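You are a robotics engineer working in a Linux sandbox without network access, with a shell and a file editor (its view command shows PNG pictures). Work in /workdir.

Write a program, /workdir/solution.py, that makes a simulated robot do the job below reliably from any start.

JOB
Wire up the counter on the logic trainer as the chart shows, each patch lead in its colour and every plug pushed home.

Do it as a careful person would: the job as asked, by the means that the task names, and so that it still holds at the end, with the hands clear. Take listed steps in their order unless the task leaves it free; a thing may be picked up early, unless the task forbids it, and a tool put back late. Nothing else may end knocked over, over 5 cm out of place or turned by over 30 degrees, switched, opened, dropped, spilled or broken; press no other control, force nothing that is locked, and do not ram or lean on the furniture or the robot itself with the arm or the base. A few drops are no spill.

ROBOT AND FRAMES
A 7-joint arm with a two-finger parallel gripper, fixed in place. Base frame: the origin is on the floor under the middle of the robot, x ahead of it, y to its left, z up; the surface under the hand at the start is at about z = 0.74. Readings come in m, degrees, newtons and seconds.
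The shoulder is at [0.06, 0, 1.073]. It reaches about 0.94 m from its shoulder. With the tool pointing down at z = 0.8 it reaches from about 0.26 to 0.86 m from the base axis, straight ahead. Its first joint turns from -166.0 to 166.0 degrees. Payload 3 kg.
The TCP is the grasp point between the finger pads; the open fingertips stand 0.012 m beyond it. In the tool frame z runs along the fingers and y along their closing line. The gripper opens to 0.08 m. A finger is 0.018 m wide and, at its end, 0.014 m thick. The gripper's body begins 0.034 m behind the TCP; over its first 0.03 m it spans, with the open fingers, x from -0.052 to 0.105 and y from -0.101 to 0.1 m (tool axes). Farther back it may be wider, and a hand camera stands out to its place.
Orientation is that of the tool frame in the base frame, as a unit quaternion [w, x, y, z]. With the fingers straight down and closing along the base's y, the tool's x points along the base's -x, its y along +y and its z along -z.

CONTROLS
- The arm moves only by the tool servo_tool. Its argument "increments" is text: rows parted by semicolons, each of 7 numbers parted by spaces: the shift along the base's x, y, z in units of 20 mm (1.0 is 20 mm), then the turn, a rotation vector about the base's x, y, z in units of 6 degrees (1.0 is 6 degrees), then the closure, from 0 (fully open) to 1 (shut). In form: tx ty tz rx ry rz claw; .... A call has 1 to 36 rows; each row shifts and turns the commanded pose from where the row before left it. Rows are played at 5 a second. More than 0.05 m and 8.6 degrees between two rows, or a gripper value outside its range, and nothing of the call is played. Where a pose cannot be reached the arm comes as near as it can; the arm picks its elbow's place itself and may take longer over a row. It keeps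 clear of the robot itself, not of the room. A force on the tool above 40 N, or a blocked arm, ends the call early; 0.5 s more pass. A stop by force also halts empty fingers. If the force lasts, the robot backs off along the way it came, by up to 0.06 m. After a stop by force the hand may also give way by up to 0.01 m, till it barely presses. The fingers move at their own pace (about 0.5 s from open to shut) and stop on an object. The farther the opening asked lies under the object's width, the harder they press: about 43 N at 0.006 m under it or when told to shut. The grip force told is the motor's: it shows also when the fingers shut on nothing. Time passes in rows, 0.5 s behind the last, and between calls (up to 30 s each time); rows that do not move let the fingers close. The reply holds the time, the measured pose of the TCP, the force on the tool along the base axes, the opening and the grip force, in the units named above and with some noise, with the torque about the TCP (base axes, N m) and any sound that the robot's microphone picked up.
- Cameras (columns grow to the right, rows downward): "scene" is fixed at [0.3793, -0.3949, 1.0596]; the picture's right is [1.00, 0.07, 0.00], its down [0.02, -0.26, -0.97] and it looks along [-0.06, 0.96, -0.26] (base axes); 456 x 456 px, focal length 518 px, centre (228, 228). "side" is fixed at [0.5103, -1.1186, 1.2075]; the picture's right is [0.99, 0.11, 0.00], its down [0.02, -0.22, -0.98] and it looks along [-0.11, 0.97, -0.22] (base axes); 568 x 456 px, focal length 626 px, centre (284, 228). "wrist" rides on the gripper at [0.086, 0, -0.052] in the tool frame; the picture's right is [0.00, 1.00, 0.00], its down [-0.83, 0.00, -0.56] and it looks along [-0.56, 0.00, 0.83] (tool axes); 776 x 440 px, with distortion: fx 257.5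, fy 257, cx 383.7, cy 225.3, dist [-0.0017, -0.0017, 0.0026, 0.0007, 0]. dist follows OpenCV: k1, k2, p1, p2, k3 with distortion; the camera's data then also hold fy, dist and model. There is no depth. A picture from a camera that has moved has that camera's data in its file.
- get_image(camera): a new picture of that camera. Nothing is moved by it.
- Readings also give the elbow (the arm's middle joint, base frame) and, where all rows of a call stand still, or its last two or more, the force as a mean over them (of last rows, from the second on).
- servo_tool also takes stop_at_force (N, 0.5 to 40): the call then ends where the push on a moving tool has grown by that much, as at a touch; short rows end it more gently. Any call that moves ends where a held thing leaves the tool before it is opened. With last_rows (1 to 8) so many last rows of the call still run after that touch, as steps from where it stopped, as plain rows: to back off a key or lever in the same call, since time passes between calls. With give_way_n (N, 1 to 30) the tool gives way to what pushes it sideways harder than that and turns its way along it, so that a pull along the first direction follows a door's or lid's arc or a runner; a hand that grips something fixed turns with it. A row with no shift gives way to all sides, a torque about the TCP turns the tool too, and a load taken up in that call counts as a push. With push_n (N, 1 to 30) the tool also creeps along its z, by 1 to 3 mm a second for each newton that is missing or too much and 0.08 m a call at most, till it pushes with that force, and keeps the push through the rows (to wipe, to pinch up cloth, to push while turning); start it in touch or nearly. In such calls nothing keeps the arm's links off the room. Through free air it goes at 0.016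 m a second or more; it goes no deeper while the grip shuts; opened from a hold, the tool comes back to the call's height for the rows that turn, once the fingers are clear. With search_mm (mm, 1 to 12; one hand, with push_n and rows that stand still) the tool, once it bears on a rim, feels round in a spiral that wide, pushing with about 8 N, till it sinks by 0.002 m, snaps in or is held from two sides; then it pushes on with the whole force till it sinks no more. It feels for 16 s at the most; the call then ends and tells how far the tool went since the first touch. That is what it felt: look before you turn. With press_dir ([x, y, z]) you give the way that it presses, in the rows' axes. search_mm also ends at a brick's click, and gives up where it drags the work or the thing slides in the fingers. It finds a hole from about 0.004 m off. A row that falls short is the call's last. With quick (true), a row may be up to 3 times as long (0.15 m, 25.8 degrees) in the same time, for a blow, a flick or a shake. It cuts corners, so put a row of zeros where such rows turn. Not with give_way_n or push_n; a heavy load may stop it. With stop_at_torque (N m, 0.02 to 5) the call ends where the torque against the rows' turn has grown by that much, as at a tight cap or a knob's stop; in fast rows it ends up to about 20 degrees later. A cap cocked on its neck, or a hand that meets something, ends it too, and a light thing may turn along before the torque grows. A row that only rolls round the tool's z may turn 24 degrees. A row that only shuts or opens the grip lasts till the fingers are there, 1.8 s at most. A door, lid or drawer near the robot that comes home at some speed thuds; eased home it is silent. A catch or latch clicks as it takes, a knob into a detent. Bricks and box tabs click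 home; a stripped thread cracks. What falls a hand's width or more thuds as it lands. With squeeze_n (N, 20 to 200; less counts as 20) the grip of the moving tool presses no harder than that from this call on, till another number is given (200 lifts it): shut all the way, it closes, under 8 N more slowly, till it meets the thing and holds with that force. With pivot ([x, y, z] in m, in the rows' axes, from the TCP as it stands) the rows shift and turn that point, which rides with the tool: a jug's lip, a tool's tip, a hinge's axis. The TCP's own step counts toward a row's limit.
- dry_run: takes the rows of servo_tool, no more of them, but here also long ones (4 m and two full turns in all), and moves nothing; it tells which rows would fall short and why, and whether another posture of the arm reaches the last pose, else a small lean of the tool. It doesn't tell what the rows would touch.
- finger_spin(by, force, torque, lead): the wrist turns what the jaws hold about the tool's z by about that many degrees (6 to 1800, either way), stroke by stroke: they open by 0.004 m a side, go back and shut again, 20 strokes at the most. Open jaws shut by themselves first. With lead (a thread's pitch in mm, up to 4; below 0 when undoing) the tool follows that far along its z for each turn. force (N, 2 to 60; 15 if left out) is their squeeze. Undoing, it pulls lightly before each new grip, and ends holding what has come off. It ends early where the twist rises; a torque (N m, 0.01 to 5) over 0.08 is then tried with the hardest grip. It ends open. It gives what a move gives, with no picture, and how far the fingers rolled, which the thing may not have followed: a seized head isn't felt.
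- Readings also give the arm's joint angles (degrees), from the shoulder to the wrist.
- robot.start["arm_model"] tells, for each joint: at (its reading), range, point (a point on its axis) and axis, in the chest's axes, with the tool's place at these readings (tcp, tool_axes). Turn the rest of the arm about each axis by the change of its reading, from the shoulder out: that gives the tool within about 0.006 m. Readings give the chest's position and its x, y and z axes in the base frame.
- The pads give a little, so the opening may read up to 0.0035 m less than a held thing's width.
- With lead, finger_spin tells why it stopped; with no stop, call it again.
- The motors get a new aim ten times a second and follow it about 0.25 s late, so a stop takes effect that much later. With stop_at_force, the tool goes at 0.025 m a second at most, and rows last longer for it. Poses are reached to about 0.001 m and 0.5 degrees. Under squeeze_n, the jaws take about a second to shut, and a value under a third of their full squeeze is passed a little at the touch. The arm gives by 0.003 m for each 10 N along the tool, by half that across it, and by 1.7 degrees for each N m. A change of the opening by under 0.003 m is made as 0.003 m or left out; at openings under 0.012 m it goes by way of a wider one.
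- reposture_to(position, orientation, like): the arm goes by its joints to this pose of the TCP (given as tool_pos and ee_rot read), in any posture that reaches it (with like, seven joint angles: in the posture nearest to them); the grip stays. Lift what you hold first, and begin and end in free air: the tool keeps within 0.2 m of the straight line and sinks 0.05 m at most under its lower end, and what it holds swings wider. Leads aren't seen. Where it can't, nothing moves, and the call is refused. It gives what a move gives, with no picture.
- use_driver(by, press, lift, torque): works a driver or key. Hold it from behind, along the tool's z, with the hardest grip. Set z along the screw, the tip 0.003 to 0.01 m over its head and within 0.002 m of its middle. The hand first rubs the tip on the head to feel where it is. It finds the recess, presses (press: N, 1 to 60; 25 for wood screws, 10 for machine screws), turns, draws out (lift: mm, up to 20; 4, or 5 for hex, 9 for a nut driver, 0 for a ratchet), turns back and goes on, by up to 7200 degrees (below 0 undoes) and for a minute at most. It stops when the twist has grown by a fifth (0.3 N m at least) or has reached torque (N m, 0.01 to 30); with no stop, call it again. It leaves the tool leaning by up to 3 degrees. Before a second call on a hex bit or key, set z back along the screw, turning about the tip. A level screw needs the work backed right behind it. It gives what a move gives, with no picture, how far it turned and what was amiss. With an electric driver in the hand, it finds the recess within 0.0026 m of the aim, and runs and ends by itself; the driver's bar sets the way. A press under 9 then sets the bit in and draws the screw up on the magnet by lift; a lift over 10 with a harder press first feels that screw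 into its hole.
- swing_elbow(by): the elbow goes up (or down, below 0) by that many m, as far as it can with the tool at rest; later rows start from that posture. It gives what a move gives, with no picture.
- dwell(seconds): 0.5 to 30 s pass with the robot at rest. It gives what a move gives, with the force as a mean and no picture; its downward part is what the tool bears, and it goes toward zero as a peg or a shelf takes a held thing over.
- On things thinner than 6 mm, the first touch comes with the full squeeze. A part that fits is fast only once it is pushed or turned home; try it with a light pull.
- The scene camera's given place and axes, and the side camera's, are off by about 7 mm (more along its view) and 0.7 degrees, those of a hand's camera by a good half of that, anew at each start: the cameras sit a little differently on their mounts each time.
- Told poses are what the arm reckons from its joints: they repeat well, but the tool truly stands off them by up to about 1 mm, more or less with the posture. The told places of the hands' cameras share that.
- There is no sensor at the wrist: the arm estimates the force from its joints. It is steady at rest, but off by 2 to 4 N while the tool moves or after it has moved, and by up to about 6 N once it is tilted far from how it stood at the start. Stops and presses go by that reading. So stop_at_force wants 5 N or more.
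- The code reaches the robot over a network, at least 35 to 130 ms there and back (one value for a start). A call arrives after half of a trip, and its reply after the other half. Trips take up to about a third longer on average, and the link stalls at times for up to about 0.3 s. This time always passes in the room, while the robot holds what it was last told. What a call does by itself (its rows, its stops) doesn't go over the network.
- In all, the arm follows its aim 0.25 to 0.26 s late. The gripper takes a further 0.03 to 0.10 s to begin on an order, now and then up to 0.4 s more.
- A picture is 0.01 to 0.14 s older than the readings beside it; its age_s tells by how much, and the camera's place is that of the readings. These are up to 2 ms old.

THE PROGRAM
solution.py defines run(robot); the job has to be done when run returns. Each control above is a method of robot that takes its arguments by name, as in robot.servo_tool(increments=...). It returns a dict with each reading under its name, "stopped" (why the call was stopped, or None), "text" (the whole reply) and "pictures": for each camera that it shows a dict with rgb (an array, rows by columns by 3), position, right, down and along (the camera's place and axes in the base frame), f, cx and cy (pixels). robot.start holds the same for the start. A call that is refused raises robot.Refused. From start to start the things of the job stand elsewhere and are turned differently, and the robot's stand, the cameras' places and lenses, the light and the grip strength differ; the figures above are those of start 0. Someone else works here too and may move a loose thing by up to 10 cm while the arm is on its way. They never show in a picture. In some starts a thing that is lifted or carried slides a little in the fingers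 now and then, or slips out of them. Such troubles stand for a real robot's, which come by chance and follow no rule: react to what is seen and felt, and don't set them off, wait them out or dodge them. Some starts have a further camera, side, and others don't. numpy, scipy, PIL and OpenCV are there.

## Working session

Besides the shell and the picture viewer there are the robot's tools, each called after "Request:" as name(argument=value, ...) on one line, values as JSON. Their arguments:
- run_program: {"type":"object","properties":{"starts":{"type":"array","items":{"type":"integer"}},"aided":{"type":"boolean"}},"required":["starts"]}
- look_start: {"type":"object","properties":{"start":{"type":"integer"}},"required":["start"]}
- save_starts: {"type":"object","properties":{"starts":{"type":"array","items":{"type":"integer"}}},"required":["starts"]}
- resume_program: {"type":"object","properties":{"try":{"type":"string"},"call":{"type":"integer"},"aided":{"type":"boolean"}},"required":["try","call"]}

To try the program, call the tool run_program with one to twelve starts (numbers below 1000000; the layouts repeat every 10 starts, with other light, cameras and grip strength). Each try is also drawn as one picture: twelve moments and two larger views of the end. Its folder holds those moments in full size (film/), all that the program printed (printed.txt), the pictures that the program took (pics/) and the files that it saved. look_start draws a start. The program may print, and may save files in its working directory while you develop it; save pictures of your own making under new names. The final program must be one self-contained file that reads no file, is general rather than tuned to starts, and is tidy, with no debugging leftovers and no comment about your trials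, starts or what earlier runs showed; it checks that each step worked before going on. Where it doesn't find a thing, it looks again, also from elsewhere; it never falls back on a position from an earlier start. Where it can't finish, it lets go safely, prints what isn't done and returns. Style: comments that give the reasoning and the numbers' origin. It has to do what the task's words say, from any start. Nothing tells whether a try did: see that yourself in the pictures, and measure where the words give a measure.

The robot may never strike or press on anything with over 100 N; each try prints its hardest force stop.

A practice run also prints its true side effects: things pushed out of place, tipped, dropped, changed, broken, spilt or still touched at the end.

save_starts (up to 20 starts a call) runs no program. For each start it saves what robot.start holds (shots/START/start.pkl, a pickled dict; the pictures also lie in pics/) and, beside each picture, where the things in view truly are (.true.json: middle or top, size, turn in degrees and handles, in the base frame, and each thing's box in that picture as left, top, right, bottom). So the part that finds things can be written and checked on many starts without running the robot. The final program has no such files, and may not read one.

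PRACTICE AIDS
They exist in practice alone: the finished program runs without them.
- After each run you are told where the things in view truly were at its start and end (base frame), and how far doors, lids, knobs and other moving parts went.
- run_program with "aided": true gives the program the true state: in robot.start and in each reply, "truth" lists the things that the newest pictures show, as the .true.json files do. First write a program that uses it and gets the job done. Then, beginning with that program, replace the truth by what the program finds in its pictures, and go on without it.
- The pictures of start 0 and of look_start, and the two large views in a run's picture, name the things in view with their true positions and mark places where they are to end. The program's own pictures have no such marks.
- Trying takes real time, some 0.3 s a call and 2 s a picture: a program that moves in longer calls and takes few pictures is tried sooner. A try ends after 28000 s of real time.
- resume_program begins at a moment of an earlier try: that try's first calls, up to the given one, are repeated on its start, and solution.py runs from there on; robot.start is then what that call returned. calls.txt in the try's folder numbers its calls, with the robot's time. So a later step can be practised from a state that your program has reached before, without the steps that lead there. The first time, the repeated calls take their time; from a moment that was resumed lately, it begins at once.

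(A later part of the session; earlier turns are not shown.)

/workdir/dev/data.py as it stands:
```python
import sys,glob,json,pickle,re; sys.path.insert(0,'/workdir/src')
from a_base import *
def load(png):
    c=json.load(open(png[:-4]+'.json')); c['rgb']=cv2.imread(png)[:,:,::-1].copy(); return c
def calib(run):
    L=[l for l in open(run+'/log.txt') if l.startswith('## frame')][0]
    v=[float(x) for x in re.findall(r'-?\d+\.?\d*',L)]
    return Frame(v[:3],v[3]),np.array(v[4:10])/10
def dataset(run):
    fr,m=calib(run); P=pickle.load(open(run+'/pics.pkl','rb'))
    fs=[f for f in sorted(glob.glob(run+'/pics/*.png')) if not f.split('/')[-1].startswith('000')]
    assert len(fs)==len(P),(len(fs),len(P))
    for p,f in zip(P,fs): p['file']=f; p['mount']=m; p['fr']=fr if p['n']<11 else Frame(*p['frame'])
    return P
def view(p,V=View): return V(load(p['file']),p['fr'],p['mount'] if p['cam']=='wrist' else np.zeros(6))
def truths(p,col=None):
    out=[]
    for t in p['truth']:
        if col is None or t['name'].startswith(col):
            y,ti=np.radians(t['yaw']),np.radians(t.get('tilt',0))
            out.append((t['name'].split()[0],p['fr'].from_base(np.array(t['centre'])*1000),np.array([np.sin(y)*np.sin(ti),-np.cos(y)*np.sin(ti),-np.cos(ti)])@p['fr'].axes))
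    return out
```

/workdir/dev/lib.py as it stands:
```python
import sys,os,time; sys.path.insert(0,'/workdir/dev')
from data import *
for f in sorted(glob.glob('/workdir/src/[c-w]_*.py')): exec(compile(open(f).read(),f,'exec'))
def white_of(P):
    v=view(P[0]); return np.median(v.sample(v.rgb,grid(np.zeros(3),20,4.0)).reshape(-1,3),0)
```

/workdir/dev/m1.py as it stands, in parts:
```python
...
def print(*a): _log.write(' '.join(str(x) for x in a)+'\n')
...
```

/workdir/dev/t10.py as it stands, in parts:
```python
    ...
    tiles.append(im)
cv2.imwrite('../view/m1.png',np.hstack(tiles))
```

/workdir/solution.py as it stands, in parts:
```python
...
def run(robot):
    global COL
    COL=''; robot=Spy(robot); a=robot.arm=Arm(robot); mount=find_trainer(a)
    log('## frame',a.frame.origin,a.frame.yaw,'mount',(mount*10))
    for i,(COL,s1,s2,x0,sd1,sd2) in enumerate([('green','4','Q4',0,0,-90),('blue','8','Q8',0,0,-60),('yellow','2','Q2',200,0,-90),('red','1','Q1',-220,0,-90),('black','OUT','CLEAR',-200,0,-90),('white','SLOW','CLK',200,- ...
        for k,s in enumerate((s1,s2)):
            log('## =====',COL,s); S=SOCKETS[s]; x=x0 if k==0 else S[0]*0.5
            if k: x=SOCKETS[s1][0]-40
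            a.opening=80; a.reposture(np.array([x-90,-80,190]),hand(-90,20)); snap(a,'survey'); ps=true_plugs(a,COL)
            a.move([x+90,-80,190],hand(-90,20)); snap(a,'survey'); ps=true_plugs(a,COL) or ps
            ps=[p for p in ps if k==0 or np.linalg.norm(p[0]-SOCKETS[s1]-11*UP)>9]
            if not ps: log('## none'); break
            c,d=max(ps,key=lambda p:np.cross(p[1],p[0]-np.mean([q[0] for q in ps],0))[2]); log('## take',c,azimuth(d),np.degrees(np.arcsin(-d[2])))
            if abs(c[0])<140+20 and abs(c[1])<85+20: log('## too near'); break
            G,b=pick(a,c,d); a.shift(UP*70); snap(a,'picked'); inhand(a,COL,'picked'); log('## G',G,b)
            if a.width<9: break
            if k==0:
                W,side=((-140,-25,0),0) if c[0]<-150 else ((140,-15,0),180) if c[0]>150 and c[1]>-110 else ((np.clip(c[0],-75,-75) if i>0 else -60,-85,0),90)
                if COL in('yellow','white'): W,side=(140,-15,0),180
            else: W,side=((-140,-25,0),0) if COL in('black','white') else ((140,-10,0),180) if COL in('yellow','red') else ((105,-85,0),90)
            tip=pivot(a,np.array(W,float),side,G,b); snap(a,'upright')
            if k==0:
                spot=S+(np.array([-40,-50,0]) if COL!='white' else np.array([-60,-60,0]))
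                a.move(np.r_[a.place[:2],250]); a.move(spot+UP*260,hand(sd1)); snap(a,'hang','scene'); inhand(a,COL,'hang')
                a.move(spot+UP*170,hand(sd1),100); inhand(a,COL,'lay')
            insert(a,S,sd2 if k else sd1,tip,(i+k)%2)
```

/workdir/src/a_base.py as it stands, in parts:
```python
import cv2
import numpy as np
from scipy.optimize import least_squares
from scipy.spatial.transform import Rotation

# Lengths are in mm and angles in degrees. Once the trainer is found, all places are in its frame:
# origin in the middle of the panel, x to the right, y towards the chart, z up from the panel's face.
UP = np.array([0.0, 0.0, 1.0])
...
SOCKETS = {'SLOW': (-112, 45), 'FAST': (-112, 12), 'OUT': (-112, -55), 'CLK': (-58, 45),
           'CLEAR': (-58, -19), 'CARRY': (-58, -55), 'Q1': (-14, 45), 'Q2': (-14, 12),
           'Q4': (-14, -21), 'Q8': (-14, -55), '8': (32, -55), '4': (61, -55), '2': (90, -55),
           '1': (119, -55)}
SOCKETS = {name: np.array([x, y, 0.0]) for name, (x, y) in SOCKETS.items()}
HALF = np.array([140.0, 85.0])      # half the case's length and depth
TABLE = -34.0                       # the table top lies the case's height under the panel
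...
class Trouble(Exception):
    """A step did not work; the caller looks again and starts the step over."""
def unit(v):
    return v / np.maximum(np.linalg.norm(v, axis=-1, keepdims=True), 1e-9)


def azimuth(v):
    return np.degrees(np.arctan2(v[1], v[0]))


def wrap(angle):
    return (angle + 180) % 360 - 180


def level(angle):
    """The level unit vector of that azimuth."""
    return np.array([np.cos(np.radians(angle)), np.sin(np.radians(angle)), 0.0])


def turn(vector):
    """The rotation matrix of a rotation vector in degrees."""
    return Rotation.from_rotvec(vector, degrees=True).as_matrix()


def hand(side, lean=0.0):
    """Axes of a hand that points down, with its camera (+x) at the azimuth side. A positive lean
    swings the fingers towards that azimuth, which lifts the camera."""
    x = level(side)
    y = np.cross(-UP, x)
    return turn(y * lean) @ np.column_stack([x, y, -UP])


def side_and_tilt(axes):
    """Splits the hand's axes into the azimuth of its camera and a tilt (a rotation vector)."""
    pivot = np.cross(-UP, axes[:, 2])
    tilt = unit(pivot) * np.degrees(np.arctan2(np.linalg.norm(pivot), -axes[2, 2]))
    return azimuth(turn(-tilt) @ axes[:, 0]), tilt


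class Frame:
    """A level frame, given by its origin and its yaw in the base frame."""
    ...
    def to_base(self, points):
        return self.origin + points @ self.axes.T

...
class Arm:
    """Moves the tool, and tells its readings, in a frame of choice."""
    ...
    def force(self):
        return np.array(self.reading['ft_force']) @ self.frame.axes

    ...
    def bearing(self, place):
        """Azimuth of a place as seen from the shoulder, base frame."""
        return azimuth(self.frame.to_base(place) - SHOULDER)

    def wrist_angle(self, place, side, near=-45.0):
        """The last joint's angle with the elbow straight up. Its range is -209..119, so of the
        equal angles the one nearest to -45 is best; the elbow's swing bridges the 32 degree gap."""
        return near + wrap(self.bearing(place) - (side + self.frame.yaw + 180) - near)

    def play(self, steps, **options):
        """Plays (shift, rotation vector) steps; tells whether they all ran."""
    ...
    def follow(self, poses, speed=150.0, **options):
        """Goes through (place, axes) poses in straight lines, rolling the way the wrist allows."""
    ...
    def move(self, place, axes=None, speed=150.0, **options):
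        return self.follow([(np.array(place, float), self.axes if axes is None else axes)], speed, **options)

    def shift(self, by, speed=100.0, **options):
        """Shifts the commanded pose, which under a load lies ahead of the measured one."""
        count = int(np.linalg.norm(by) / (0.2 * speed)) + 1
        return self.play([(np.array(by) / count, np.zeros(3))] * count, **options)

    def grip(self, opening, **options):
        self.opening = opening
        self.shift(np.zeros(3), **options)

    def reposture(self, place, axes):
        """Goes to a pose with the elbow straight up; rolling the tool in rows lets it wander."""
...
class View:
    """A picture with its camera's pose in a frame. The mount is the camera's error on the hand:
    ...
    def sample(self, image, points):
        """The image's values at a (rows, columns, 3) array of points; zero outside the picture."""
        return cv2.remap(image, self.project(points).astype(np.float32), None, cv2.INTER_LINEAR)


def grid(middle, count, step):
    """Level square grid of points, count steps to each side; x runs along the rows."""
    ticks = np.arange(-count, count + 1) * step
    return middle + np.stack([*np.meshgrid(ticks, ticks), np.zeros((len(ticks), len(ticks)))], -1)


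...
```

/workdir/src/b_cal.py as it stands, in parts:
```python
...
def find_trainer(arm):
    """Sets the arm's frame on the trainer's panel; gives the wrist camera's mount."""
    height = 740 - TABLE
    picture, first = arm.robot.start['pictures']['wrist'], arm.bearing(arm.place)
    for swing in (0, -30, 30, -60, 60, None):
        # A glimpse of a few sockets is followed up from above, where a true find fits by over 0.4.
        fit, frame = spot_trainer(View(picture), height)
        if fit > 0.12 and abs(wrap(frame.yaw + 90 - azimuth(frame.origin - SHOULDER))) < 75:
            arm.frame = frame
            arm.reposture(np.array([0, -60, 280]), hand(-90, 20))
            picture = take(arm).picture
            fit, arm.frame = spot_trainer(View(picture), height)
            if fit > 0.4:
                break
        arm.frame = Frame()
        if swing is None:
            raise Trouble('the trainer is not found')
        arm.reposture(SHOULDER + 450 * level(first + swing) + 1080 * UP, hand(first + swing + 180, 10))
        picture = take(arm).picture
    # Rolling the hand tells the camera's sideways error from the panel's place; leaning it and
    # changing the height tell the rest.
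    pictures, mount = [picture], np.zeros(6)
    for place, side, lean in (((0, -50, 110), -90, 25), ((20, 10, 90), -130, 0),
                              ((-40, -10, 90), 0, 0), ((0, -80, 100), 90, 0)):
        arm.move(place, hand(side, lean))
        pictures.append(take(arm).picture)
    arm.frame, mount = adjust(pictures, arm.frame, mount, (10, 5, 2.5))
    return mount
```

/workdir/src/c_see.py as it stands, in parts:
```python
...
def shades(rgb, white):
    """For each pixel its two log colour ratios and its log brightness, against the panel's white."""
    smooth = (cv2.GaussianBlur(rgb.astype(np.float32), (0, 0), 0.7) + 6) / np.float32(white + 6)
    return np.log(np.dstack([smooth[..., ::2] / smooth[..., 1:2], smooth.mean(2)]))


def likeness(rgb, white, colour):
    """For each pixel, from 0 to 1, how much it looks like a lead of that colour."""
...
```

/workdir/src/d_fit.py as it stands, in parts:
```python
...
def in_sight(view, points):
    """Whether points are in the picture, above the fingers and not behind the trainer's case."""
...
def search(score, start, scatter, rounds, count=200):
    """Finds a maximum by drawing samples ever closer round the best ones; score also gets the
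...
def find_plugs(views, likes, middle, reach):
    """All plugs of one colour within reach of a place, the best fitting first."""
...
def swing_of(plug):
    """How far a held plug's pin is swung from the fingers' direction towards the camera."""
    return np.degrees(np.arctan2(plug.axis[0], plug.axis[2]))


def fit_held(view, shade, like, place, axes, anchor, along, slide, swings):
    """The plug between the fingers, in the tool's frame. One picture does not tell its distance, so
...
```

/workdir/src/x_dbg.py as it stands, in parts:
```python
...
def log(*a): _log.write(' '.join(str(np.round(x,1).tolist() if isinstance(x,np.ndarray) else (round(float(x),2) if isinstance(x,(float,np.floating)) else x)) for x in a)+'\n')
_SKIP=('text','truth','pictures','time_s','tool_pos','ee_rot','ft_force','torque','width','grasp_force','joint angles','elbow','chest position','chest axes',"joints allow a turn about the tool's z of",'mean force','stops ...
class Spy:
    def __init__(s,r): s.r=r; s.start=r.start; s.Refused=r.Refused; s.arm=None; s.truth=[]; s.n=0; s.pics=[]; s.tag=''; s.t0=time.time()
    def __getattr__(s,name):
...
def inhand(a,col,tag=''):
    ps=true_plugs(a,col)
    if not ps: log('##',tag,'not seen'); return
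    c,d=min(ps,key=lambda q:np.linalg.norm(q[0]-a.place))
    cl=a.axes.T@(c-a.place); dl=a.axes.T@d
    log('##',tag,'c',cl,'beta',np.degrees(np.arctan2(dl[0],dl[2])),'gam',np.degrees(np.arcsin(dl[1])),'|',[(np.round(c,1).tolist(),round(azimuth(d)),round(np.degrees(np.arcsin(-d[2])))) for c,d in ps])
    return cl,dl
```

```bash
cd /workdir; python3 - <<'E'
import json,glob,numpy as np
t=json.load(open(glob.glob('shots/0/pics/*scene.true.json')[0]))
t=t if isinstance(t,list) else t.get('things',t)
for x in t:
    if 'plug' not in x['name'] and 'lead' not in x['name']: print({k:v for k,v in x.items() if k!='box'})
E
cat dev/lay.py | head -40
```

```text
from ba import *
import itertools
def find(c,z=0.7735):
    res=0.001; ctr=np.array([0.3,0.5,z]); im=ortho(c,ctr,[1,0,0],[0,1,0],0.9,0.9,res).astype(np.float32).mean(2)
    T,M=ringT(res,9); s=cv2.matchTemplate(cv2.copyMakeBorder(im,9,9,9,9,cv2.BORDER_REPLICATE),T,cv2.TM_CCOEFF_NORMED,mask=M); s=np.clip(np.nan_to_num(s,posinf=0,neginf=0),0,1)**2
    s=cv2.dilate(s,np.ones((5,5))); best=(0,)
    for yaw in np.radians(np.arange(-70,20,1.0)):
        W=np.round(world([0,0,0,yaw],L)[:,:2]/res).astype(int); acc=sum(s[150+j:750+j,150+i:750+i] for i,j in W)
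        j,i=np.unravel_index(acc.argmax(),acc.shape)
        if acc[j,i]>best[0]: best=(acc[j,i],ctr[0]+(i-300)*res,ctr[1]+(j-300)*res,z,yaw)
    return best
ims=[]
for i in range(10):
    b=max((find(load(f'../shots/{k}/pics/000_wrist.png'))+(k,) for k in (i,i+10)))
    x=b[1:5]; print(i,np.round(b,3),'yaw',np.degrees(b[4]).round(),'HD-az',(np.degrees(b[4])+90-np.degrees(np.arctan2(x[1],x[0]-.06))).round(),'r',np.hypot(x[0]-.06,x[1]).round(2))
    ex=np.array([np.cos(x[3]),np.sin(x[3]),0]); ey=np.array([-ex[1],ex[0],0])
    th={}
    for f in glob.glob(f'../shots/{i}/pics/*.true.json')+glob.glob(f'../shots/{i+10}/pics/*.true.json'):
        for t in json.load(open(f))['things']:
            if 'plug' in t['name']: th[(t['name'],tuple(t['centre']))]=t
    print('   ',' '.join(f"{k[0][:3]}({(np.array(k[1])-x[:3])@ex*1000:.0f},{(np.array(k[1])-x[:3])@ey*1000:.0f},{k[1][2]*1000-740:.0f},a{(t['yaw']-90-np.degrees(x[3])+180)%360-180:.0f},t{t['tilt']})" for k,t in sorted(th.items())))
    cams=[load(f'../shots/{k}/pics/000_wrist.png') for k in (i,i+10)]
    c=max(cams,key=lambda c:(ortho(c,[x[0],x[1],0.74],ex,-ey,0.8,0.5,0.004).sum(2)>0).sum())
    im=ortho(c,np.array([x[0],x[1],0.742])-ey*0.05,ex,-ey,0.9,0.5,0.0014); 
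    cv2.rectangle(im,(int(321-100),int(178-36-61)),(int(321+100),int(178-36+61)),(255,0,255),1)
    ims.append(im)
ims+=[ims[0]*0]*2
cv2.imwrite('../view/a.png',np.vstack([np.hstack(ims[i:i+3]) for i in range(0,12,3)])[:,:,::-1])
```

```bash
cd /workdir; cat > dev/t12.py <<'E'
from lib import *
tiles=[]
for r in sorted(glob.glob('../runs/0[01][09]_start*'))[:8]:
    try: fr,m=calib(r)
    except Exception as e: continue
    v=View(load(r+'/pics/002_wrist.png'),fr,m)
    g=grid(np.array([0,0,TABLE]),250,1.8)[95:-110]
    im=v.sample(v.rgb,g)[::-1,:,::-1].copy()
    for x in (-400,-300,-200,200,300,400): cv2.line(im,(int(250+x/1.8),0),(int(250+x/1.8),8),(0,255,255),1)
    cv2.putText(im,r[-8:],(3,290),0,.5,(0,255,255))
    tiles.append(im)
while len(tiles)%3: tiles.append(tiles[0]*0)
cv2.imwrite('../view/m1.png',np.vstack([np.hstack(tiles[i:i+3]) for i in range(0,len(tiles),3)]))
E
cd dev; python3 t12.py
```

```text
(no output)
```

View /workdir/view/m1.png

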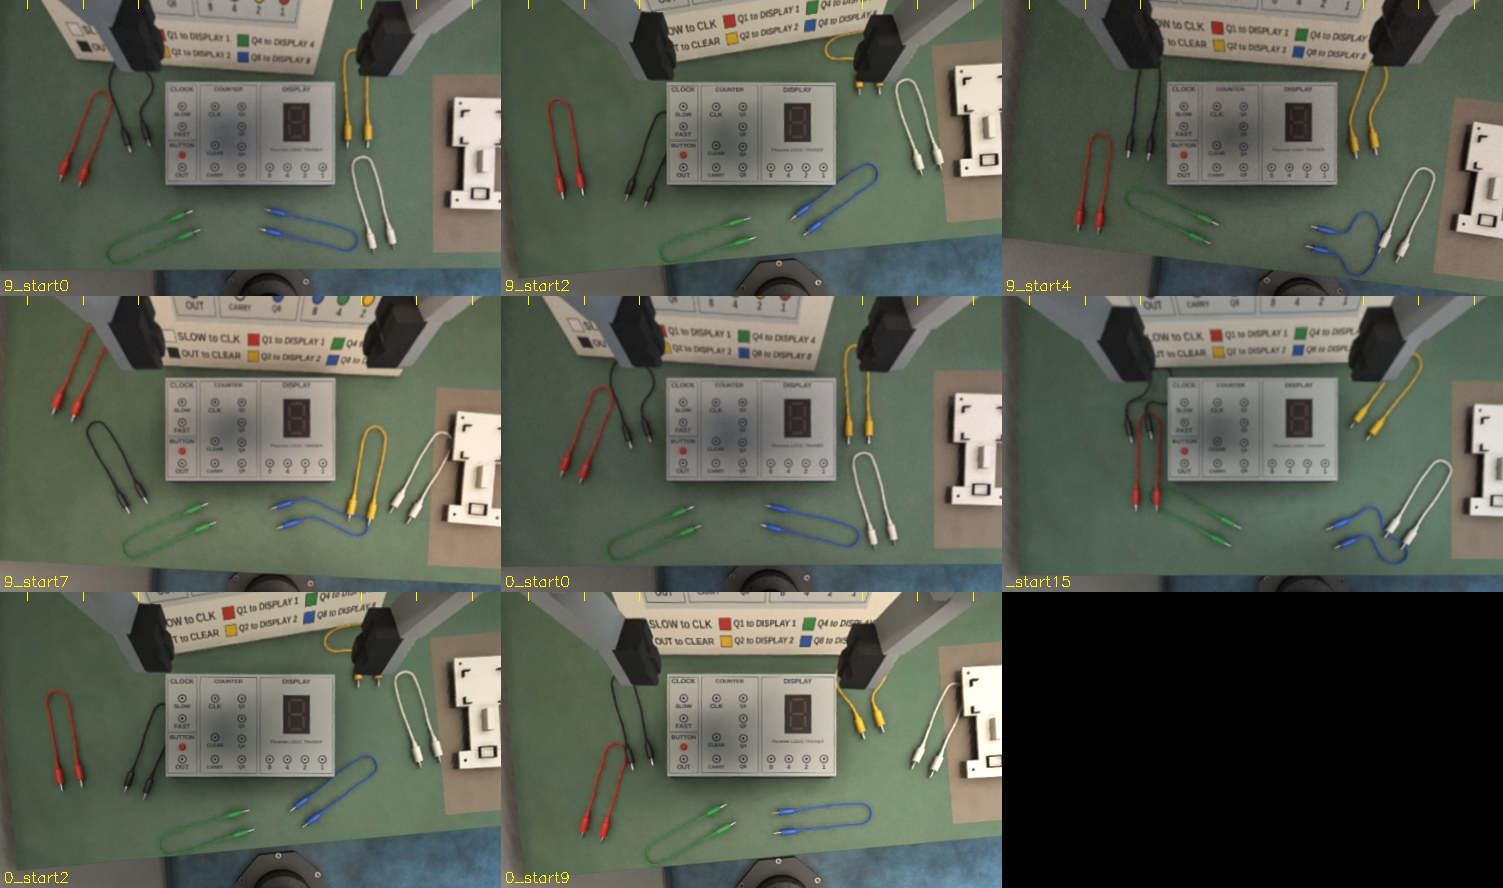

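```bash
cd /workdir; cat > src/e_bench.py <<'E'


def hand_points(opening):
    """Points on the parts of the hand that come near things, in the tool's frame. The sizes are
    those given for the gripper; the camera is a 36 mm cube on a stalk."""
    def box(xs, ys, zs):
        return np.stack(np.meshgrid(*(np.linspace(a, b, int(abs(b - a) / 8) + 2) for a, b in (xs, ys, zs))), -1).reshape(-1, 3)

    half = opening / 2
    finger = np.vstack([box((-9, 9), (half, half + 14), (-12, 12)), box((-9, 9), (half + 5, half + 20), (-34, -20))])
    rest = np.vstack([box((-25, 25), (-100, 100), (-34, -42)), box((-52, -25), (-15, 15), (-45, -60)),
                      box((25, 70), (-10, 10), (-45, -53)), box((70, 106), (-18, 18), (-39, -75))])
    return np.vstack([finger, finger * [1, -1, 1]]), rest


def ink(view):
    """How much darker each pixel is than its surroundings: the print on the panel stands out."""
    grey = cv2.cvtColor(view.rgb, cv2.COLOR_RGB2GRAY)
    return np.clip(np.log((cv2.medianBlur(grey, 21) + 6) / (grey + np.float32(6))), 0, 0.5).astype(np.float32)


class Bench:
    """What is known of the trainer and its surroundings, and the looks that keep it up to date."""

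    def __init__(self, arm):
        self.arm = arm
        self.mount, pictures = find_trainer(arm)
        self.filled = {}        # socket: colour of the plug that is home in it
        views = [View(picture, arm.frame, self.mount) for picture in pictures]
        self.white = np.median(views[0].sample(views[0].rgb, grid(np.zeros(3), 20, 4.0)).reshape(-1, 3), 0)
        self.chart = self.find_chart(views[0])
        # The panel's print, taken while no lead covers it, later tells whether the trainer has slid.
        self.spots = grid(np.zeros(3), 136, 1.0)[55:-55]
        seen = np.array([in_sight(view, self.spots) for view in views])
        self.print = (seen * [view.sample(ink(view), self.spots) for view in views]).sum(0) / np.maximum(seen.sum(0), 1)

    def find_chart(self, view):
        """Slope and offset of the chart's foot: where paper first shows behind the trainer."""
        points = grid(np.array([0, 225, TABLE]), 120, 1.0)[:100, ::4]
        paper = cv2.blur(view.sample(shades(view.rgb, self.white)[..., 2].copy(), points), (1, 3)) > -0.1
        found = paper.any(0)
        if found.sum() < 20:
            return 0.0, points[0, 0, 1]
        slope, offset, _, _ = theilslopes(points[paper.argmax(0), 0, 1][found], points[0, found, 0], method='joint')
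        return slope, offset

    def clearance(self, points, table=True):
        """Least distance of points from the table, the case, the chart, the button and the plugs in place."""
        x, y, z = points.T
        beyond = np.abs(points - TABLE * UP) - np.r_[HALF, -TABLE]
        gaps = [np.linalg.norm(np.maximum(beyond, 0), axis=1) + np.minimum(beyond.max(1), 0)]
        if table:
            gaps.append(z - TABLE)
        # The chart leans back by 20 degrees; 8 mm allow for the error of its foot.
        gaps.append(np.maximum((self.chart[0] * x + self.chart[1] - 8 - y) * 0.94 + (z - TABLE) * 0.34, np.abs(x) - 330))
        for foot, height in [(BUTTON, 6)] + [(SOCKETS[name], FRONT - TAIL + 4) for name in self.filled]:
            gaps.append(np.hypot(np.hypot(x - foot[0], y - foot[1]), np.maximum(z - height, 0)) - BARREL)
        return np.min(gaps)

    def look(self):
        """Takes a picture, and moves the frame along if it shows that the trainer has slid."""
        view = take(self.arm, self.mount)
        seen = in_sight(view, self.spots)
        if seen.mean() < 0.12:
            return view
        dark = ink(view)
        printed = seen & (self.print > 0.08)
        pick = np.linspace(0, printed.sum() - 1, 1200).astype(int)
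        spots, weights = self.spots[printed][pick], self.print[printed][pick]
        middle = spots.mean(0)

        def score(x, spread):
            angle = np.radians(x[:, 2])[:, None, None]
            arms = spots - middle
            moved = middle + arms * np.cos(angle) + np.cross(UP, arms) * np.sin(angle) + x[:, None] * [1, 1, 0]
            return view.sample(cv2.GaussianBlur(dark, (0, 0), (spread - 1) ** 2 + 0.5), moved) @ weights / (weights @ weights)

        x, fit = search(score, [0, 0, 0], [2.5, 2.5, 1.0], 9, 120)
        log('   track', x, fit, score(np.zeros((1, 3)), 1.3)[0], seen.mean())  #D
        if fit < 0.3:
            return self.find_again(view)
        if np.hypot(*x[:2]) > 1.5 or abs(x[2]) > 0.7:       # less is within the arm's own error
            self.slide(middle + x * [1, 1, 0] - turn(UP * x[2]) @ middle, x[2])
        return View(view.picture, self.arm.frame, self.mount)

    def find_again(self, view):
        return view

    def slide(self, by, yaw):
        log('## trainer slid', by, yaw)  #D
        self.arm.frame = Frame(self.arm.frame.to_base(by), self.arm.frame.yaw + yaw)
E
cat > src/f_job.py <<'E'


# The chart: colour, first socket, second socket. Working outwards from the middle of the panel keeps
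# each new lead outside of the arches of the earlier ones.
LEADS = [('blue', '8', 'Q8'), ('green', '4', 'Q4'), ('yellow', '2', 'Q2'), ('red', '1', 'Q1'),
         ('white', 'SLOW', 'CLK'), ('black', 'OUT', 'CLEAR')]
# Where the camera points at each socket, so that the fingers pass between the neighbours and the
# hand stays clear of the chart.
SIDES = {'8': 45, '4': 45, '2': 45, '1': 45, 'OUT': -20, 'SLOW': -65,
         'Q8': -120, 'Q4': -120, 'Q2': -118, 'Q1': -115, 'CLK': -65, 'CLEAR': -60}
# Where on the case's top edge a plug is swung upright, and which way the camera points there. The
# camera comes down over the panel, so its lane has to be free; a second plug's lane lies on that
# side of the first plug where the cord does not wind round a finger.
FIRST_LANE = ((-75, -85, 0), 90)
LANES = {'Q8': ((72, -85, 0), 90), 'Q4': ((100, -85, 0), 90), 'Q2': ((128, -85, 0), 90),
         'Q1': ((140, -12, 0), 180), 'CLK': ((-140, -20, 0), 0), 'CLEAR': ((-72, -85, 0), 90)}
# Where the lead's other plug is laid down while the first goes to its socket.
RESTS = {'8': (-30, -165), '4': (-10, -165), '2': (10, -165), '1': (40, -165),
         'SLOW': (-215, -85), 'OUT': (-200, -165)}
GRIP = np.array([-0.5, 0.0, 7.0])       # where the barrel is pinched, in the tool's frame
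NEAR_TABLE = 70.0                       # height at which a lead is drawn over the table


class Job:
    def __init__(self, robot):
        self.arm = Arm(robot)
        robot.arm = self.arm  #D
        self.bench = Bench(self.arm)
        self.hints = {}     # colour: where its loose plug was last seen or laid
        log('## frame', self.arm.frame.origin, self.arm.frame.yaw, 'mount', self.bench.mount * 10, 'chart', np.array(self.bench.chart) * [100, 1])  #D

    def loose_plugs(self, views, colour, middle, reach):
        likes = [likeness(view.rgb, self.bench.white, colour) for view in views]
        plugs = [plug for plug in find_plugs(views, likes, middle, reach)
                 if all(np.linalg.norm((plug.middle - SOCKETS[name])[:2]) > 12 for name in self.bench.filled)]
        log('   plugs', colour, [(round(float(p.fit), 2), np.round(p.middle).tolist(), round(azimuth(p.axis)), round(np.degrees(np.arcsin(-p.axis[2])))) for p in plugs[:4]])  #D
        return [plug for plug in plugs if plug.fit > max(0.5, plugs[0].fit - 0.2)]

    def look_from(self, places, lean=0.0):
        views = []
        for place in places:
            self.arm.move(place, hand(-90, lean), 200)
            views.append(self.bench.look())
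        return views

    def survey(self):
        """Notes where each lead lies. Two rows of three views cover the table twice."""
        self.arm.reposture(np.array([-220, -140, 220]), hand(-90))
        views = self.look_from([(x, y, 220) for x, y in ((-220, -140), (0, -140), (200, -140), (200, 10), (0, 10), (-220, 10))])
        for colour, _, second in LEADS:
            plugs = self.loose_plugs(views, colour, np.array([-30, -50, 0]), 400) if second not in self.bench.filled else []
            self.hints[colour] = np.mean([plug.middle for plug in plugs[:1]], 0) if plugs else None

    def find(self, colour):
        """Loose plugs of a colour, and the views that show them."""
        for again in (False, True):
            if again or self.hints.get(colour) is None:
                self.survey()
            spot = self.hints[colour]
            if spot is not None:
                over = np.array([np.clip(spot[0], -270, 270), min(spot[1], 30), 165])
                self.arm.move(np.r_[self.arm.place[:2], max(self.arm.place[2], 150)], speed=200)
                self.arm.reposture(over + [-55, -15, 0], hand(-90))
                views = [self.bench.look()] + self.look_from([over + [55, 15, 0]])
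                plugs = self.loose_plugs(views, colour, spot, 150)
                if plugs:
                    return plugs, views
        raise Trouble('no loose plug is found')

    def plan_grasp(self, plug):
        """The best way to pinch a plug across its barrel, camera on the pin's side, or None:
        (cost, the tool's place, its axes, the opening, where along the plug it is pinched)."""
        side, dip = azimuth(plug.axis), np.degrees(np.arcsin(-plug.axis[2]))
        plans = []
        for along, lean, opening in itertools.product((-12, -9, -6), (0, 10, -10, 20, -20), (24, 18)):
            axes = hand(side, lean)
            fingers, rest = (points @ axes.T for points in hand_points(opening))
            place = plug.at(along) - axes @ GRIP
            rise = max(0, TABLE + 1.5 - (place + fingers)[:, 2].min())      # the fingertips just clear the table
            place = place + rise * UP
            gap = min(min(self.bench.clearance(place + back * UP + fingers, table=False) + 2,
                          self.bench.clearance(place + back * UP + rest)) for back in (0, 15, 35))
            if gap > 2.5 and rise < 3.5:
                cost = (along + 12) / 2 + abs(dip + lean - 20) / 25 + abs(lean) / 10 + (24 - opening) / 6 + rise / 2 + 12 / gap
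                plans.append((cost, place, axes, opening, along))
        return min(plans, key=lambda plan: plan[0], default=None)

    def pick(self, colour):
        """Picks up a loose plug of that colour; gives where along it the fingers pinch."""
        arm = self.arm
        self.tag(colour, 'find')  #D
        plugs, views = self.find(colour)
        plans = [(plan[0] - 5 * plug.fit, plug, plan) for plug in plugs for plan in [self.plan_grasp(plug)] if plan]
        if not plans:
            raise Trouble('the plug lies too near to something')
        _, plug, (_, place, axes, arm.opening, _) = min(plans, key=lambda plan: plan[0])
        self.hints[colour] = plug.middle
        # Two near views fix the plug to a millimetre, and show that it is still there.
        self.tag(colour, 'near')  #D
        level_hand = hand(azimuth(plug.axis))
        aside = level_hand[:, 1] * (45 if level_hand[:, 1] @ place > 0 else -45)
        arm.reposture(np.r_[(place + aside)[:2], 110], level_hand)
        views = [self.bench.look()]
        arm.move(np.r_[(place + 15 * level_hand[:, 0] * -1)[:2], 55], level_hand)
        views.append(self.bench.look())
        plugs = [other for other in self.loose_plugs(views, colour, plug.middle, 30)
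                 if np.linalg.norm(other.middle - plug.middle) < 12 and other.axis @ plug.axis > 0.8]
        plan = plugs and self.plan_grasp(plugs[0])
        if not plan:
            raise Trouble('the plug is not as it seemed')
        _, place, axes, arm.opening, along = plan
        log('## grasp', place, plan[0], side_and_tilt(axes), arm.opening, along); inhand(arm, colour, 'table')  #D
        arm.follow([(place + 35 * UP, axes), (place + 8 * UP, axes)], 100)
        arm.move(place, axes, 25)
        arm.grip(0, squeeze_n=20)       # light enough for the barrel to turn between the pads
        self.check_hold()
        arm.move(np.r_[place[:2], NEAR_TABLE], level_hand, 100)
        return along

    def tag(self, *tag):  #D
        self.arm.robot.tag = tag  #D

    def check_hold(self):
        if not 8.5 < self.arm.width < 13:       # the barrel reads 10 to 12, the cord 2 to 3
            raise Trouble('the barrel is not between the fingers')

    def see_held(self, colour, anchor, along, slide, swings):
        view = self.bench.look()
        plug = fit_held(view, shades(view.rgb, self.bench.white), likeness(view.rgb, self.bench.white, colour),
                        self.arm.place, self.arm.axes, anchor, along, slide, swings)
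        r = inhand(self.arm, colour, str(self.arm.robot.tag[1])); log('   seen', plug.fit, 'beta', swing_of(plug), 'tip', plug.at(TIP), 'true', r[0] + TIP * r[1] if r else '')  #D
        return plug

    def draw(self, goal, axes):
        """Draws the held lead to a place beside the case, going round by the front."""
        start = self.arm.place
        route = [start]
        if np.sign(start[0]) * (abs(start[0]) > 150) != np.sign(goal[0]) * (abs(goal[0]) > 150) or abs(start[0]) <= 150:
            route += [np.array([x, min(y, -140), NEAR_TABLE]) for x, y in
                      ((np.sign(start[0]) * max(abs(start[0]), 180 * (start[1] > -110 and abs(start[0]) > 140)), start[1]), goal[:2])]
        route.append(goal)
        # The roll is spread evenly over the way.
        side = side_and_tilt(self.arm.axes)[0]
        wrist = self.arm.wrist_angle(start, side, self.arm.reading['joint angles'][6])
        roll = wrap(self.arm.bearing(goal) - self.arm.bearing(start)) - (self.arm.wrist_angle(goal, side_and_tilt(axes)[0]) - wrist)
        shares = np.cumsum(np.linalg.norm(np.diff(route, axis=0), axis=1) + 1)
        self.arm.follow([(place, hand(side + roll * share)) for place, share in zip(route[1:], shares / shares[-1])], 120)

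    def swing_upright(self, colour, along, lane):
        """Presses the pin against the case's wall so that the plug turns between the pads until it
        points along the fingers. Gives the pin's tip in the tool's frame."""
        arm = self.arm
        edge, side = np.array(lane[0], float), lane[1]
        inward, length = level(side), TIP - along
        self.tag(colour, 'before')  #D
        self.draw(edge - 48 * inward + NEAR_TABLE * UP, hand(side))
        self.check_hold()
        plug = self.see_held(colour, GRIP, along, [0.56, 0, 0.83], np.arange(-20, 112, 2))
        swing, pinch = swing_of(plug), plug.at(along) * [1, 0, 1]
        # The pin has to point down by 21 degrees at least, or the wall would push it back instead.
        lean = -max(0, swing - 69)
        poses = []
        for share in np.linspace(0, 1, 18):
            slant, late = np.radians((swing + lean) * (1 - share)), max(0, 2 * share - 1)
            axes = hand(side, lean * (1 - late))
            tip = edge + inward * (1 - 3 * late ** 2) - UP * (12 - 3 * late)
            poses.append((tip - length * (inward * np.sin(slant) - UP * np.cos(slant)) - axes @ pinch, axes))
        first, axes = poses[0]
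        arm.follow([(np.r_[(first - 12 * inward)[:2], NEAR_TABLE - 10], axes), (first - 6 * inward, axes)], 90)
        arm.follow(poses, 30)
        arm.grip(0, squeeze_n=200)
        inhand(arm, colour, 'pivoted')  #D
        tip_x = (edge - 2 * inward - arm.place) @ arm.axes[:, 0]      # the pin now lies against the wall
        arm.follow([(arm.place - 6 * inward, hand(side)), (arm.place - 20 * inward + 55 * UP, hand(side))], 90)
        self.check_hold()
        self.tag(colour, 'upright')  #D
        plug = self.see_held(colour, pinch, along, [0.56, 0, 0.83], np.arange(-20, 112, 2))
        log('   wall tip x', tip_x)  #D
        if abs(swing_of(plug)) > 14:
            raise Trouble('the plug did not turn upright')
        return np.array([tip_x, *plug.at(TIP)[1:]])

    def lay(self, colour, socket):
        """Lifts the whole lead and lays its other plug on the mat, pin away from the socket."""
        arm = self.arm
        rest, goal = np.array([*RESTS[socket], 0.0]), SOCKETS[socket]
        way = unit(goal - rest)
        axes = hand(azimuth(way))
        self.tag(colour, 'lay')  #D
        arm.follow([(arm.place + [0, -25, 100], arm.axes), (rest + 30 * way + 290 * UP, axes)], 130)
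        inhand(arm, colour, 'hang')  #D
        arm.follow([(rest + 35 * way + 225 * UP, axes), (rest + 90 * way + 180 * UP, axes)], 80)
        inhand(arm, colour, 'laid')  #D
        self.hints[colour] = rest

    def insert(self, colour, socket, tip, first):
        """Pushes the upright plug home."""
        arm = self.arm
        axes = hand(SIDES[socket])
        touch = SOCKETS[socket] - axes @ tip        # the tool's place when the tip is level with the panel
        if not first:
            arm.move(np.r_[arm.place[:2], touch[2] + 70], axes)
        arm.follow([(touch + 70 * UP, axes), (touch + 9 * UP, axes)], 90)
        self.check_hold()
        self.tag(colour, 'hover')  #D
        plug = self.see_held(colour, tip, TIP, [0, 0, 1], np.arange(-10, 11, 2))
        tip = np.array([tip[0], (tip[1] + plug.at(TIP)[1]) / 2, (tip[2] + plug.at(TIP)[2]) / 2])
        touch = SOCKETS[socket] - axes @ tip
        arm.heard = ''
        arm.move(touch + 3 * UP, axes, 30)
        arm.move(touch - 8 * UP, axes, 12)
        depth = touch[2] - arm.place[2]
        self.tag(colour, 'in'); self.bench.look(); inhand(arm, colour, 'in %.1f' % depth)  #D
        if depth < 2.5:
            arm.shift(25 * UP)
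            raise Trouble('the pin missed the socket')
        for push in (22, 28, 34):
            arm.play([(np.zeros(3), np.zeros(3))] * 7, push_n=push, give_way_n=2, press_dir=[0, 0, -1])
            inhand(arm, colour, 'pushed %d %s' % (push, arm.heard))  #D
            if 'snap' in arm.heard or arm.place[2] < 22:
                break
        if 'snap' not in arm.heard:
            arm.shift(35 * UP, 30)
            raise Trouble('the plug did not snap home')
        self.bench.filled[socket] = colour
        arm.shift(UP * np.clip(0.4 * arm.force[2], 0, 14), 40)      # takes the strain out of the arm
        arm.grip(18)
        arm.shift(30 * UP, 60)
        arm.shift(100 * UP)
        self.tag(colour, 'up'); arm.robot.get_image(camera='scene'); inhand(arm, colour, 'up')  #D

    def let_go(self, colour):
        """Puts down whatever is held, on the mat in front of the trainer, and lifts the hand."""
        arm = self.arm
        if arm.opening == 0 and arm.width > 1:
            spot = np.array([np.clip(arm.place[0], -200, 120), -150, NEAR_TABLE])
            arm.move(np.r_[arm.place[:2], max(arm.place[2], NEAR_TABLE)])
            arm.move(np.r_[spot[:2], arm.place[2]], hand(-90), 100)
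            arm.move(np.r_[spot[:2], TABLE + 55], speed=80)
            self.hints[colour] = spot
        arm.grip(30)
        arm.move(np.r_[arm.place[:2], max(arm.place[2], 150)], speed=100)

    def plug_in(self, colour, socket, first):
        for attempt in range(3):
            log('## =====', colour, socket, attempt)  #D
            try:
                along = self.pick(colour)
                tip = self.swing_upright(colour, along, FIRST_LANE if first else LANES[socket])
                if first:
                    self.lay(colour, socket)
                self.insert(colour, socket, tip, first)
                return True
            except Trouble as trouble:
                print(f'{colour} plug for {socket}: {trouble}')
                log('## TROUBLE', colour, socket, trouble)  #D
                self.let_go(colour)
        return False


def run(robot):
    robot = Spy(robot)  #D
    try:
        job = Job(robot)
    except Trouble as trouble:
        print(f'Not done: no lead is wired, as {trouble}.')
        return
    for colour, first, second in LEADS:
        if not (job.plug_in(colour, first, True) and job.plug_in(colour, second, False)):
            print(f'Not done: the {colour} lead from {first} to {second}.')
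    log('## END', len(job.bench.filled))  #D
E
python3 - <<'E'
s=open('/workdir/src/a_base.py').read()
s=s.replace("import cv2\n","import itertools\n\nimport cv2\n").replace("import Rotation\n","import Rotation\nfrom scipy.stats import theilslopes\n")
s=s.replace("HALF = np","BUTTON = np.array([-112.0, -35.0, 0.0])\nHALF = np")
open('/workdir/src/a_base.py','w').write(s)
s=open('/workdir/src/b_cal.py').read()
s=s.replace("    return mount\n","    return mount, pictures\n").replace("gives the wrist camera's mount.","gives the wrist camera's mount and the pictures.")
open('/workdir/src/b_cal.py','w').write(s)
s=open('/workdir/src/x_dbg.py').read()
s=s.replace("s.arm=None;","s.arm=None; s.tag=('','');").replace(" s.tag='';","")
open('/workdir/src/x_dbg.py','w').write(s)
E
cat > build.sh <<'E'
#!/bin/bash
# build.sh [final]
cd /workdir/src
if [ "$1" = final ]; then cat [a-w]_*.py | grep -v '#D$' | cat -s | python3 -c "
import sys,re
s=sys.stdin.read()
s=re.sub(r'\n+(?=(def |class ))','\n\n\n',s)
print(s.rstrip())" > ../solution.py; else cat [a-w]_*.py x_dbg.py > ../solution.py; fi
python3 -m py_compile ../solution.py && wc -l ../solution.py
E
chmod +x build.sh; ./build.sh
cat > dev/t13.py <<'E'
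from lib import *
def log(*a): print(*[np.round(x,2) if not isinstance(x,str) else x for x in a])
for r in ['0','2','9','15']:
    P=dataset('../runs/010_start'+r)
    class A: pass
    arm=A(); arm.frame=P[0]['fr']
    find_trainer=lambda arm:(P[0]['mount'],[load(p['file']) for p in P[:5]])
    b=Bench(arm); print('chart',b.chart)
    cv2.imwrite('../view/m1.png',(b.print[::-1]*500).clip(0,255))
    for p in P[5::5]:
        if p['cam']!='wrist': continue
        take=lambda arm,m:View(load(p['file']),arm.frame,m)
        t=time.time(); print(p['file'][-13:-10],p['tag'],end=' '); b.look(); print('   %.1fs'%(time.time()-t))
E
cd dev; python3 t13.py | tr '\n' ' ' | sed 's/s \([0-9]\{3\} \)/s\n\1/g; s/chart/\nchart/g' | cut -c1-170
```

```text
889 ../solution.pyTraceback (most recent call last):
  File "/workdir/dev/t13.py", line 8, in <module>
    b=Bench(arm); print('chart',b.chart)
  File "/workdir/src/e_bench.py", line 27, in __init__
    self.mount, pictures = find_trainer(arm)
                           ^^^^^^^^^^^^
NameError: name 'find_trainer' is not defined. Did you mean: 'spot_trainer'?
```

```bash
cd /workdir; wc -l src/*; sed -i 's/^def log/import lib\ndef log/; s/    find_trainer=/    lib.log=log; lib.find_trainer=/; s/        take=/        lib.take=/' dev/t13.py; cd dev; python3 t13.py | tr '\n' ' ' | sed 's/s \([0-9]\{3\} \)/s\n\1/g; s/chart/\nchart/g' | cut -c1-170
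```

```text
  266 src/a_base.py
   34 src/b_cal.py
   34 src/c_see.py
  158 src/d_fit.py
   91 src/e_bench.py
  271 src/f_job.py
   35 src/x_dbg.py
  889 total

chart (np.float64(-0.06944444444444445), np.float64(127.38888888888889)) 015 ('green', 'survey')    track [ 0.28  0.11 -0.04] 0.83 0.83 0.56    0.1s
031 ('green', 'wall')    track [ 0.32 -0.39  0.17] 0.94 0.88 0.15    0.1s
053 ('green', 'home')    track [-0.26  0.3  -0.08] 0.8 0.76 0.31    0.1s
066 ('green', 'side')    track [ 0.32  0.32 -0.14] 0.88 0.86 0.17    0.1s
087 ('green', 'hover')    track [-0.13  0.37  0.  ] 1.0 0.96 0.58    0.1s
115 ('yellow', 'side')    track [-0.2   0.72  0.08] 0.9 0.82 0.8    0.1s
165 ('yellow', 'picked')    0.0s
184 ('yellow', 'regrip')    track [0.26 0.06 0.02] 0.94 0.91 0.55    0.1s
197 ('red', 'survey')    track [0.11 0.32 0.05] 0.82 0.82 0.56    0.1s
215 ('red', 'upright')    track [-0.14  0.22  0.05] 1.08 1.06 0.35    0.1s
233 ('red', 'home')    0.0s
244 ('black', 'survey')    track [-0.16  0.19  0.12] 0.86 0.85 0.55    0.1s
258 ('white', 'survey')    track [0.16 0.09 0.1 ] 0.84 0.84 0.56    0.1s
273 ('white', 'wall')    track [ 0.17 -0.18  0.19] 0.76 0.72 0.15    0.1s
292 ('white', 'regrip')    track [-0.13 -0.05  0.03] 1.02 1.02 0.37    0.1s
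305 ('white', 'survey')    track [0.3  0.03 0.11] 0.83 0.82 0.55    0.1s 
chart (np.float64(0.17), np.float64(164.72)) 015 ('green', 'survey')    track [ 0.1   0.36 -0.02] 0.85 0.83 0.6    0.1s
031 ('green', 'wall')    track [-0.15 -0.1   0.54] 0.83 0.78 0.19    0.1s
055 ('green', 'regrip')    track [ 0.75 -0.38  0.18] 0.8 0.73 0.29    0.1s
069 ('green', 'survey')    track [ 0.28  0.06 -0.08] 0.87 0.86 0.59    0.1s
088 ('green', 'upright')    track [-0.24 -0.08 -0.02] 0.92 0.9 0.55    0.1s
108 ('green', 'up')    track [ 0.28  0.13 -0.04] 0.88 0.87 1.0    0.1s
118 ('yellow', 'survey')    track [-0.11 -0.77 -0.02] 0.9 0.85 0.58    0.1s
136 ('yellow', 'upright')    track [ 0.1  -0.21 -0.06] 0.74 0.74 0.37    0.1s
155 ('yellow', 'up')    track [-0.06  0.06 -0.02] 0.84 0.84 0.87    0.1s
165 ('yellow', 'over')    track [-0.31  0.05 -0.01] 0.8 0.78 0.42    0.1s
185 ('yellow', 'in')    track [-0.18 -0.04 -0.04] 0.85 0.83 0.73    0.1s
200 ('red', 'survey')    track [ 0.02  1.18 -0.1 ] 0.84 0.74 0.59    0.1s
215 ('red', 'wall')    track [-0.48  0.46  0.07] 0.91 0.8 0.17    0.1s
234 ('red', 'regrip')    0.0s
247 ('red', 'survey')    track [-0.43 -0.17 -0.02] 0.88 0.86 0.58    0.1s
261 ('black', 'survey')    track [0.29 0.65 0.11] 0.9 0.86 0.61    0.1s
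278 ('black', 'upright')    track [ -2.88 -17.35   4.43] 0.91 0.25 0.37 ## trainer slid [ -3.07 -10.25   0.  ] 4.43    0.1s
299 ('black', 'home')    track [-0.3  -0.24  0.24] 0.82 0.79 0.34    0.1s
310 ('white', 'survey')    track [-1.05 -0.3   0.22] 0.87 0.76 0.65    0.1s
325 ('white', 'wall')    track [-1.66  0.5   0.5 ] 0.39 0.21 0.17 ## trainer slid [-1.86 -0.42  0.  ] 0.5    0.1s
345 ('white', 'regrip')    track [ 1.56  1.07 -0.12] 0.95 0.46 0.37 ## trainer slid [1.54 0.91 0.  ] -0.12    0.1s
357 ('white', 'survey')    track [-0.59 -0.11 -0.13] 0.87 0.84 0.66    0.1s 
chart (np.float64(0.0), np.float64(141.0)) 015 ('green', 'survey')    track [-0.18  0.3   0.1 ] 0.85 0.84 0.63    0.1s
032 ('green', 'wall')    track [-0.48 -0.09  0.25] 0.86 0.8 0.18    0.1s
052 ('green', 'home')    track [-0.61  0.08  0.23] 0.78 0.72 0.36    0.1s
065 ('green', 'side')    track [-0.26  0.38  0.07] 0.83 0.81 0.25    0.1s
086 ('green', 'hover')    track [0.34 0.42 0.08] 0.88 0.81 0.66    0.1s
114 ('yellow', 'side')    track [ 0.39 -1.65  0.16] 0.86 0.62 0.77 ## trainer slid [ 0.35 -1.69  0.  ] 0.16    0.1s
161 ('red', 'side')    0.0s
199 ('red', 'up')    track [-0.23  1.29  0.03] 0.8 0.7 0.71    0.1s
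208 ('red', 'over')    track [-0.22  2.03 -0.09] 0.75 0.46 0.18 ## trainer slid [-0.11  2.07  0.  ] -0.09    0.1s
228 ('red', 'in')    track [ 0.38 -0.4   0.06] 0.81 0.72 0.78    0.1s
241 ('black', 'survey')    track [-0.28  0.15  0.05] 0.88 0.87 0.63    0.1s
255 ('white', 'survey')    track [-0.47 -1.89  0.02] 0.88 0.7 0.59 ## trainer slid [-0.48 -1.89  0.  ] 0.02    0.1s
272 ('white', 'upright')    track [0.17 0.47 0.05] 0.66 0.63 0.35    0.1s
289 ('white', 'home')    track [0.92 2.08 0.03] 0.93 0.43 0.37 ## trainer slid [0.92 2.12 0.  ] 0.03    0.1s
301 ('white', 'side')    track [-0.32 -0.53 -0.01] 0.85 0.78 0.76    0.1s
319 ('white', 'hover')    track [ 0.3  -0.61 -0.03] 0.8 0.73 0.82    0.1s 
chart (np.float64(0.011116600790513834), np.float64(131.46640316205534)) 015 ('green', 'survey')    track [0.08 0.54 0.01] 0.8 0.78 0.61    0.1s
031 ('green', 'wall')    track [-0.5  -0.81  0.07] 0.89 0.66 0.13    0.1s
052 ('green', 'home')    track [-0.68  0.15  0.04] 0.78 0.72 0.33    0.1s
065 ('green', 'side')    track [-0.29 -0.07  0.04] 0.89 0.88 0.51    0.1s
086 ('green', 'hover')    track [-0.1   0.19  0.02] 0.95 0.94 0.62    0.1s
114 ('yellow', 'side')    track [ 0.05  0.17 -0.06] 0.56 0.55 0.21    0.1s
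165 ('yellow', 'picked')    track [-0.45  0.27 -0.01] 0.8 0.77 0.23    0.1s
184 ('yellow', 'regrip')    track [-0.06  0.24  0.04] 0.89 0.88 0.58    0.1s
198 ('red', 'survey')    track [0.43 0.5  0.11] 0.82 0.79 0.6    0.1s
213 ('black', 'survey')    track [0.26 0.44 0.13] 0.86 0.84 0.61    0.1s
231 ('black', 'upright')    track [ 0.05  0.41 -0.11] 1.11 1.06 0.33    0.1s
249 ('black', 'up')    track [0.11 0.38 0.02] 0.89 0.87 0.49    0.1s
258 ('black', 'over')    track [ 0.29  0.67 -0.1 ] 0.91 0.85 0.15    0.1s
278 ('black', 'in')    track [-0.15  0.3   0.01] 0.86 0.84 0.51    0.1s
292 ('white', 'survey')    track [ 0.   -0.04 -0.02] 0.85 0.85 0.6    0.1s
307 ('white', 'wall')    track [  2.48 -11.     4.61] 0.19 0.12 0.14    0.1s
325 ('white', 'regrip')    track [-25.95  17.68  -1.7 ] 0.27 0.08 0.37    0.1s
338 ('white', 'survey')    track [ -1.36 -22.54   5.01] 0.29 0.17 0.61    0.1s [ WARN:0@0.566] global loadsave.cpp:1063 imwrite_ Unsupported depth image for selected encoder is fallbacked to CV_8U.
/workdir/src/e_bench.py:19: RuntimeWarning: divide by zero encountered in log
  return np.clip(np.log((cv2.medianBlur(grey, 21) + 6) / (grey + np.float32(6))), 0, 0.5).astype(np.float32)
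```

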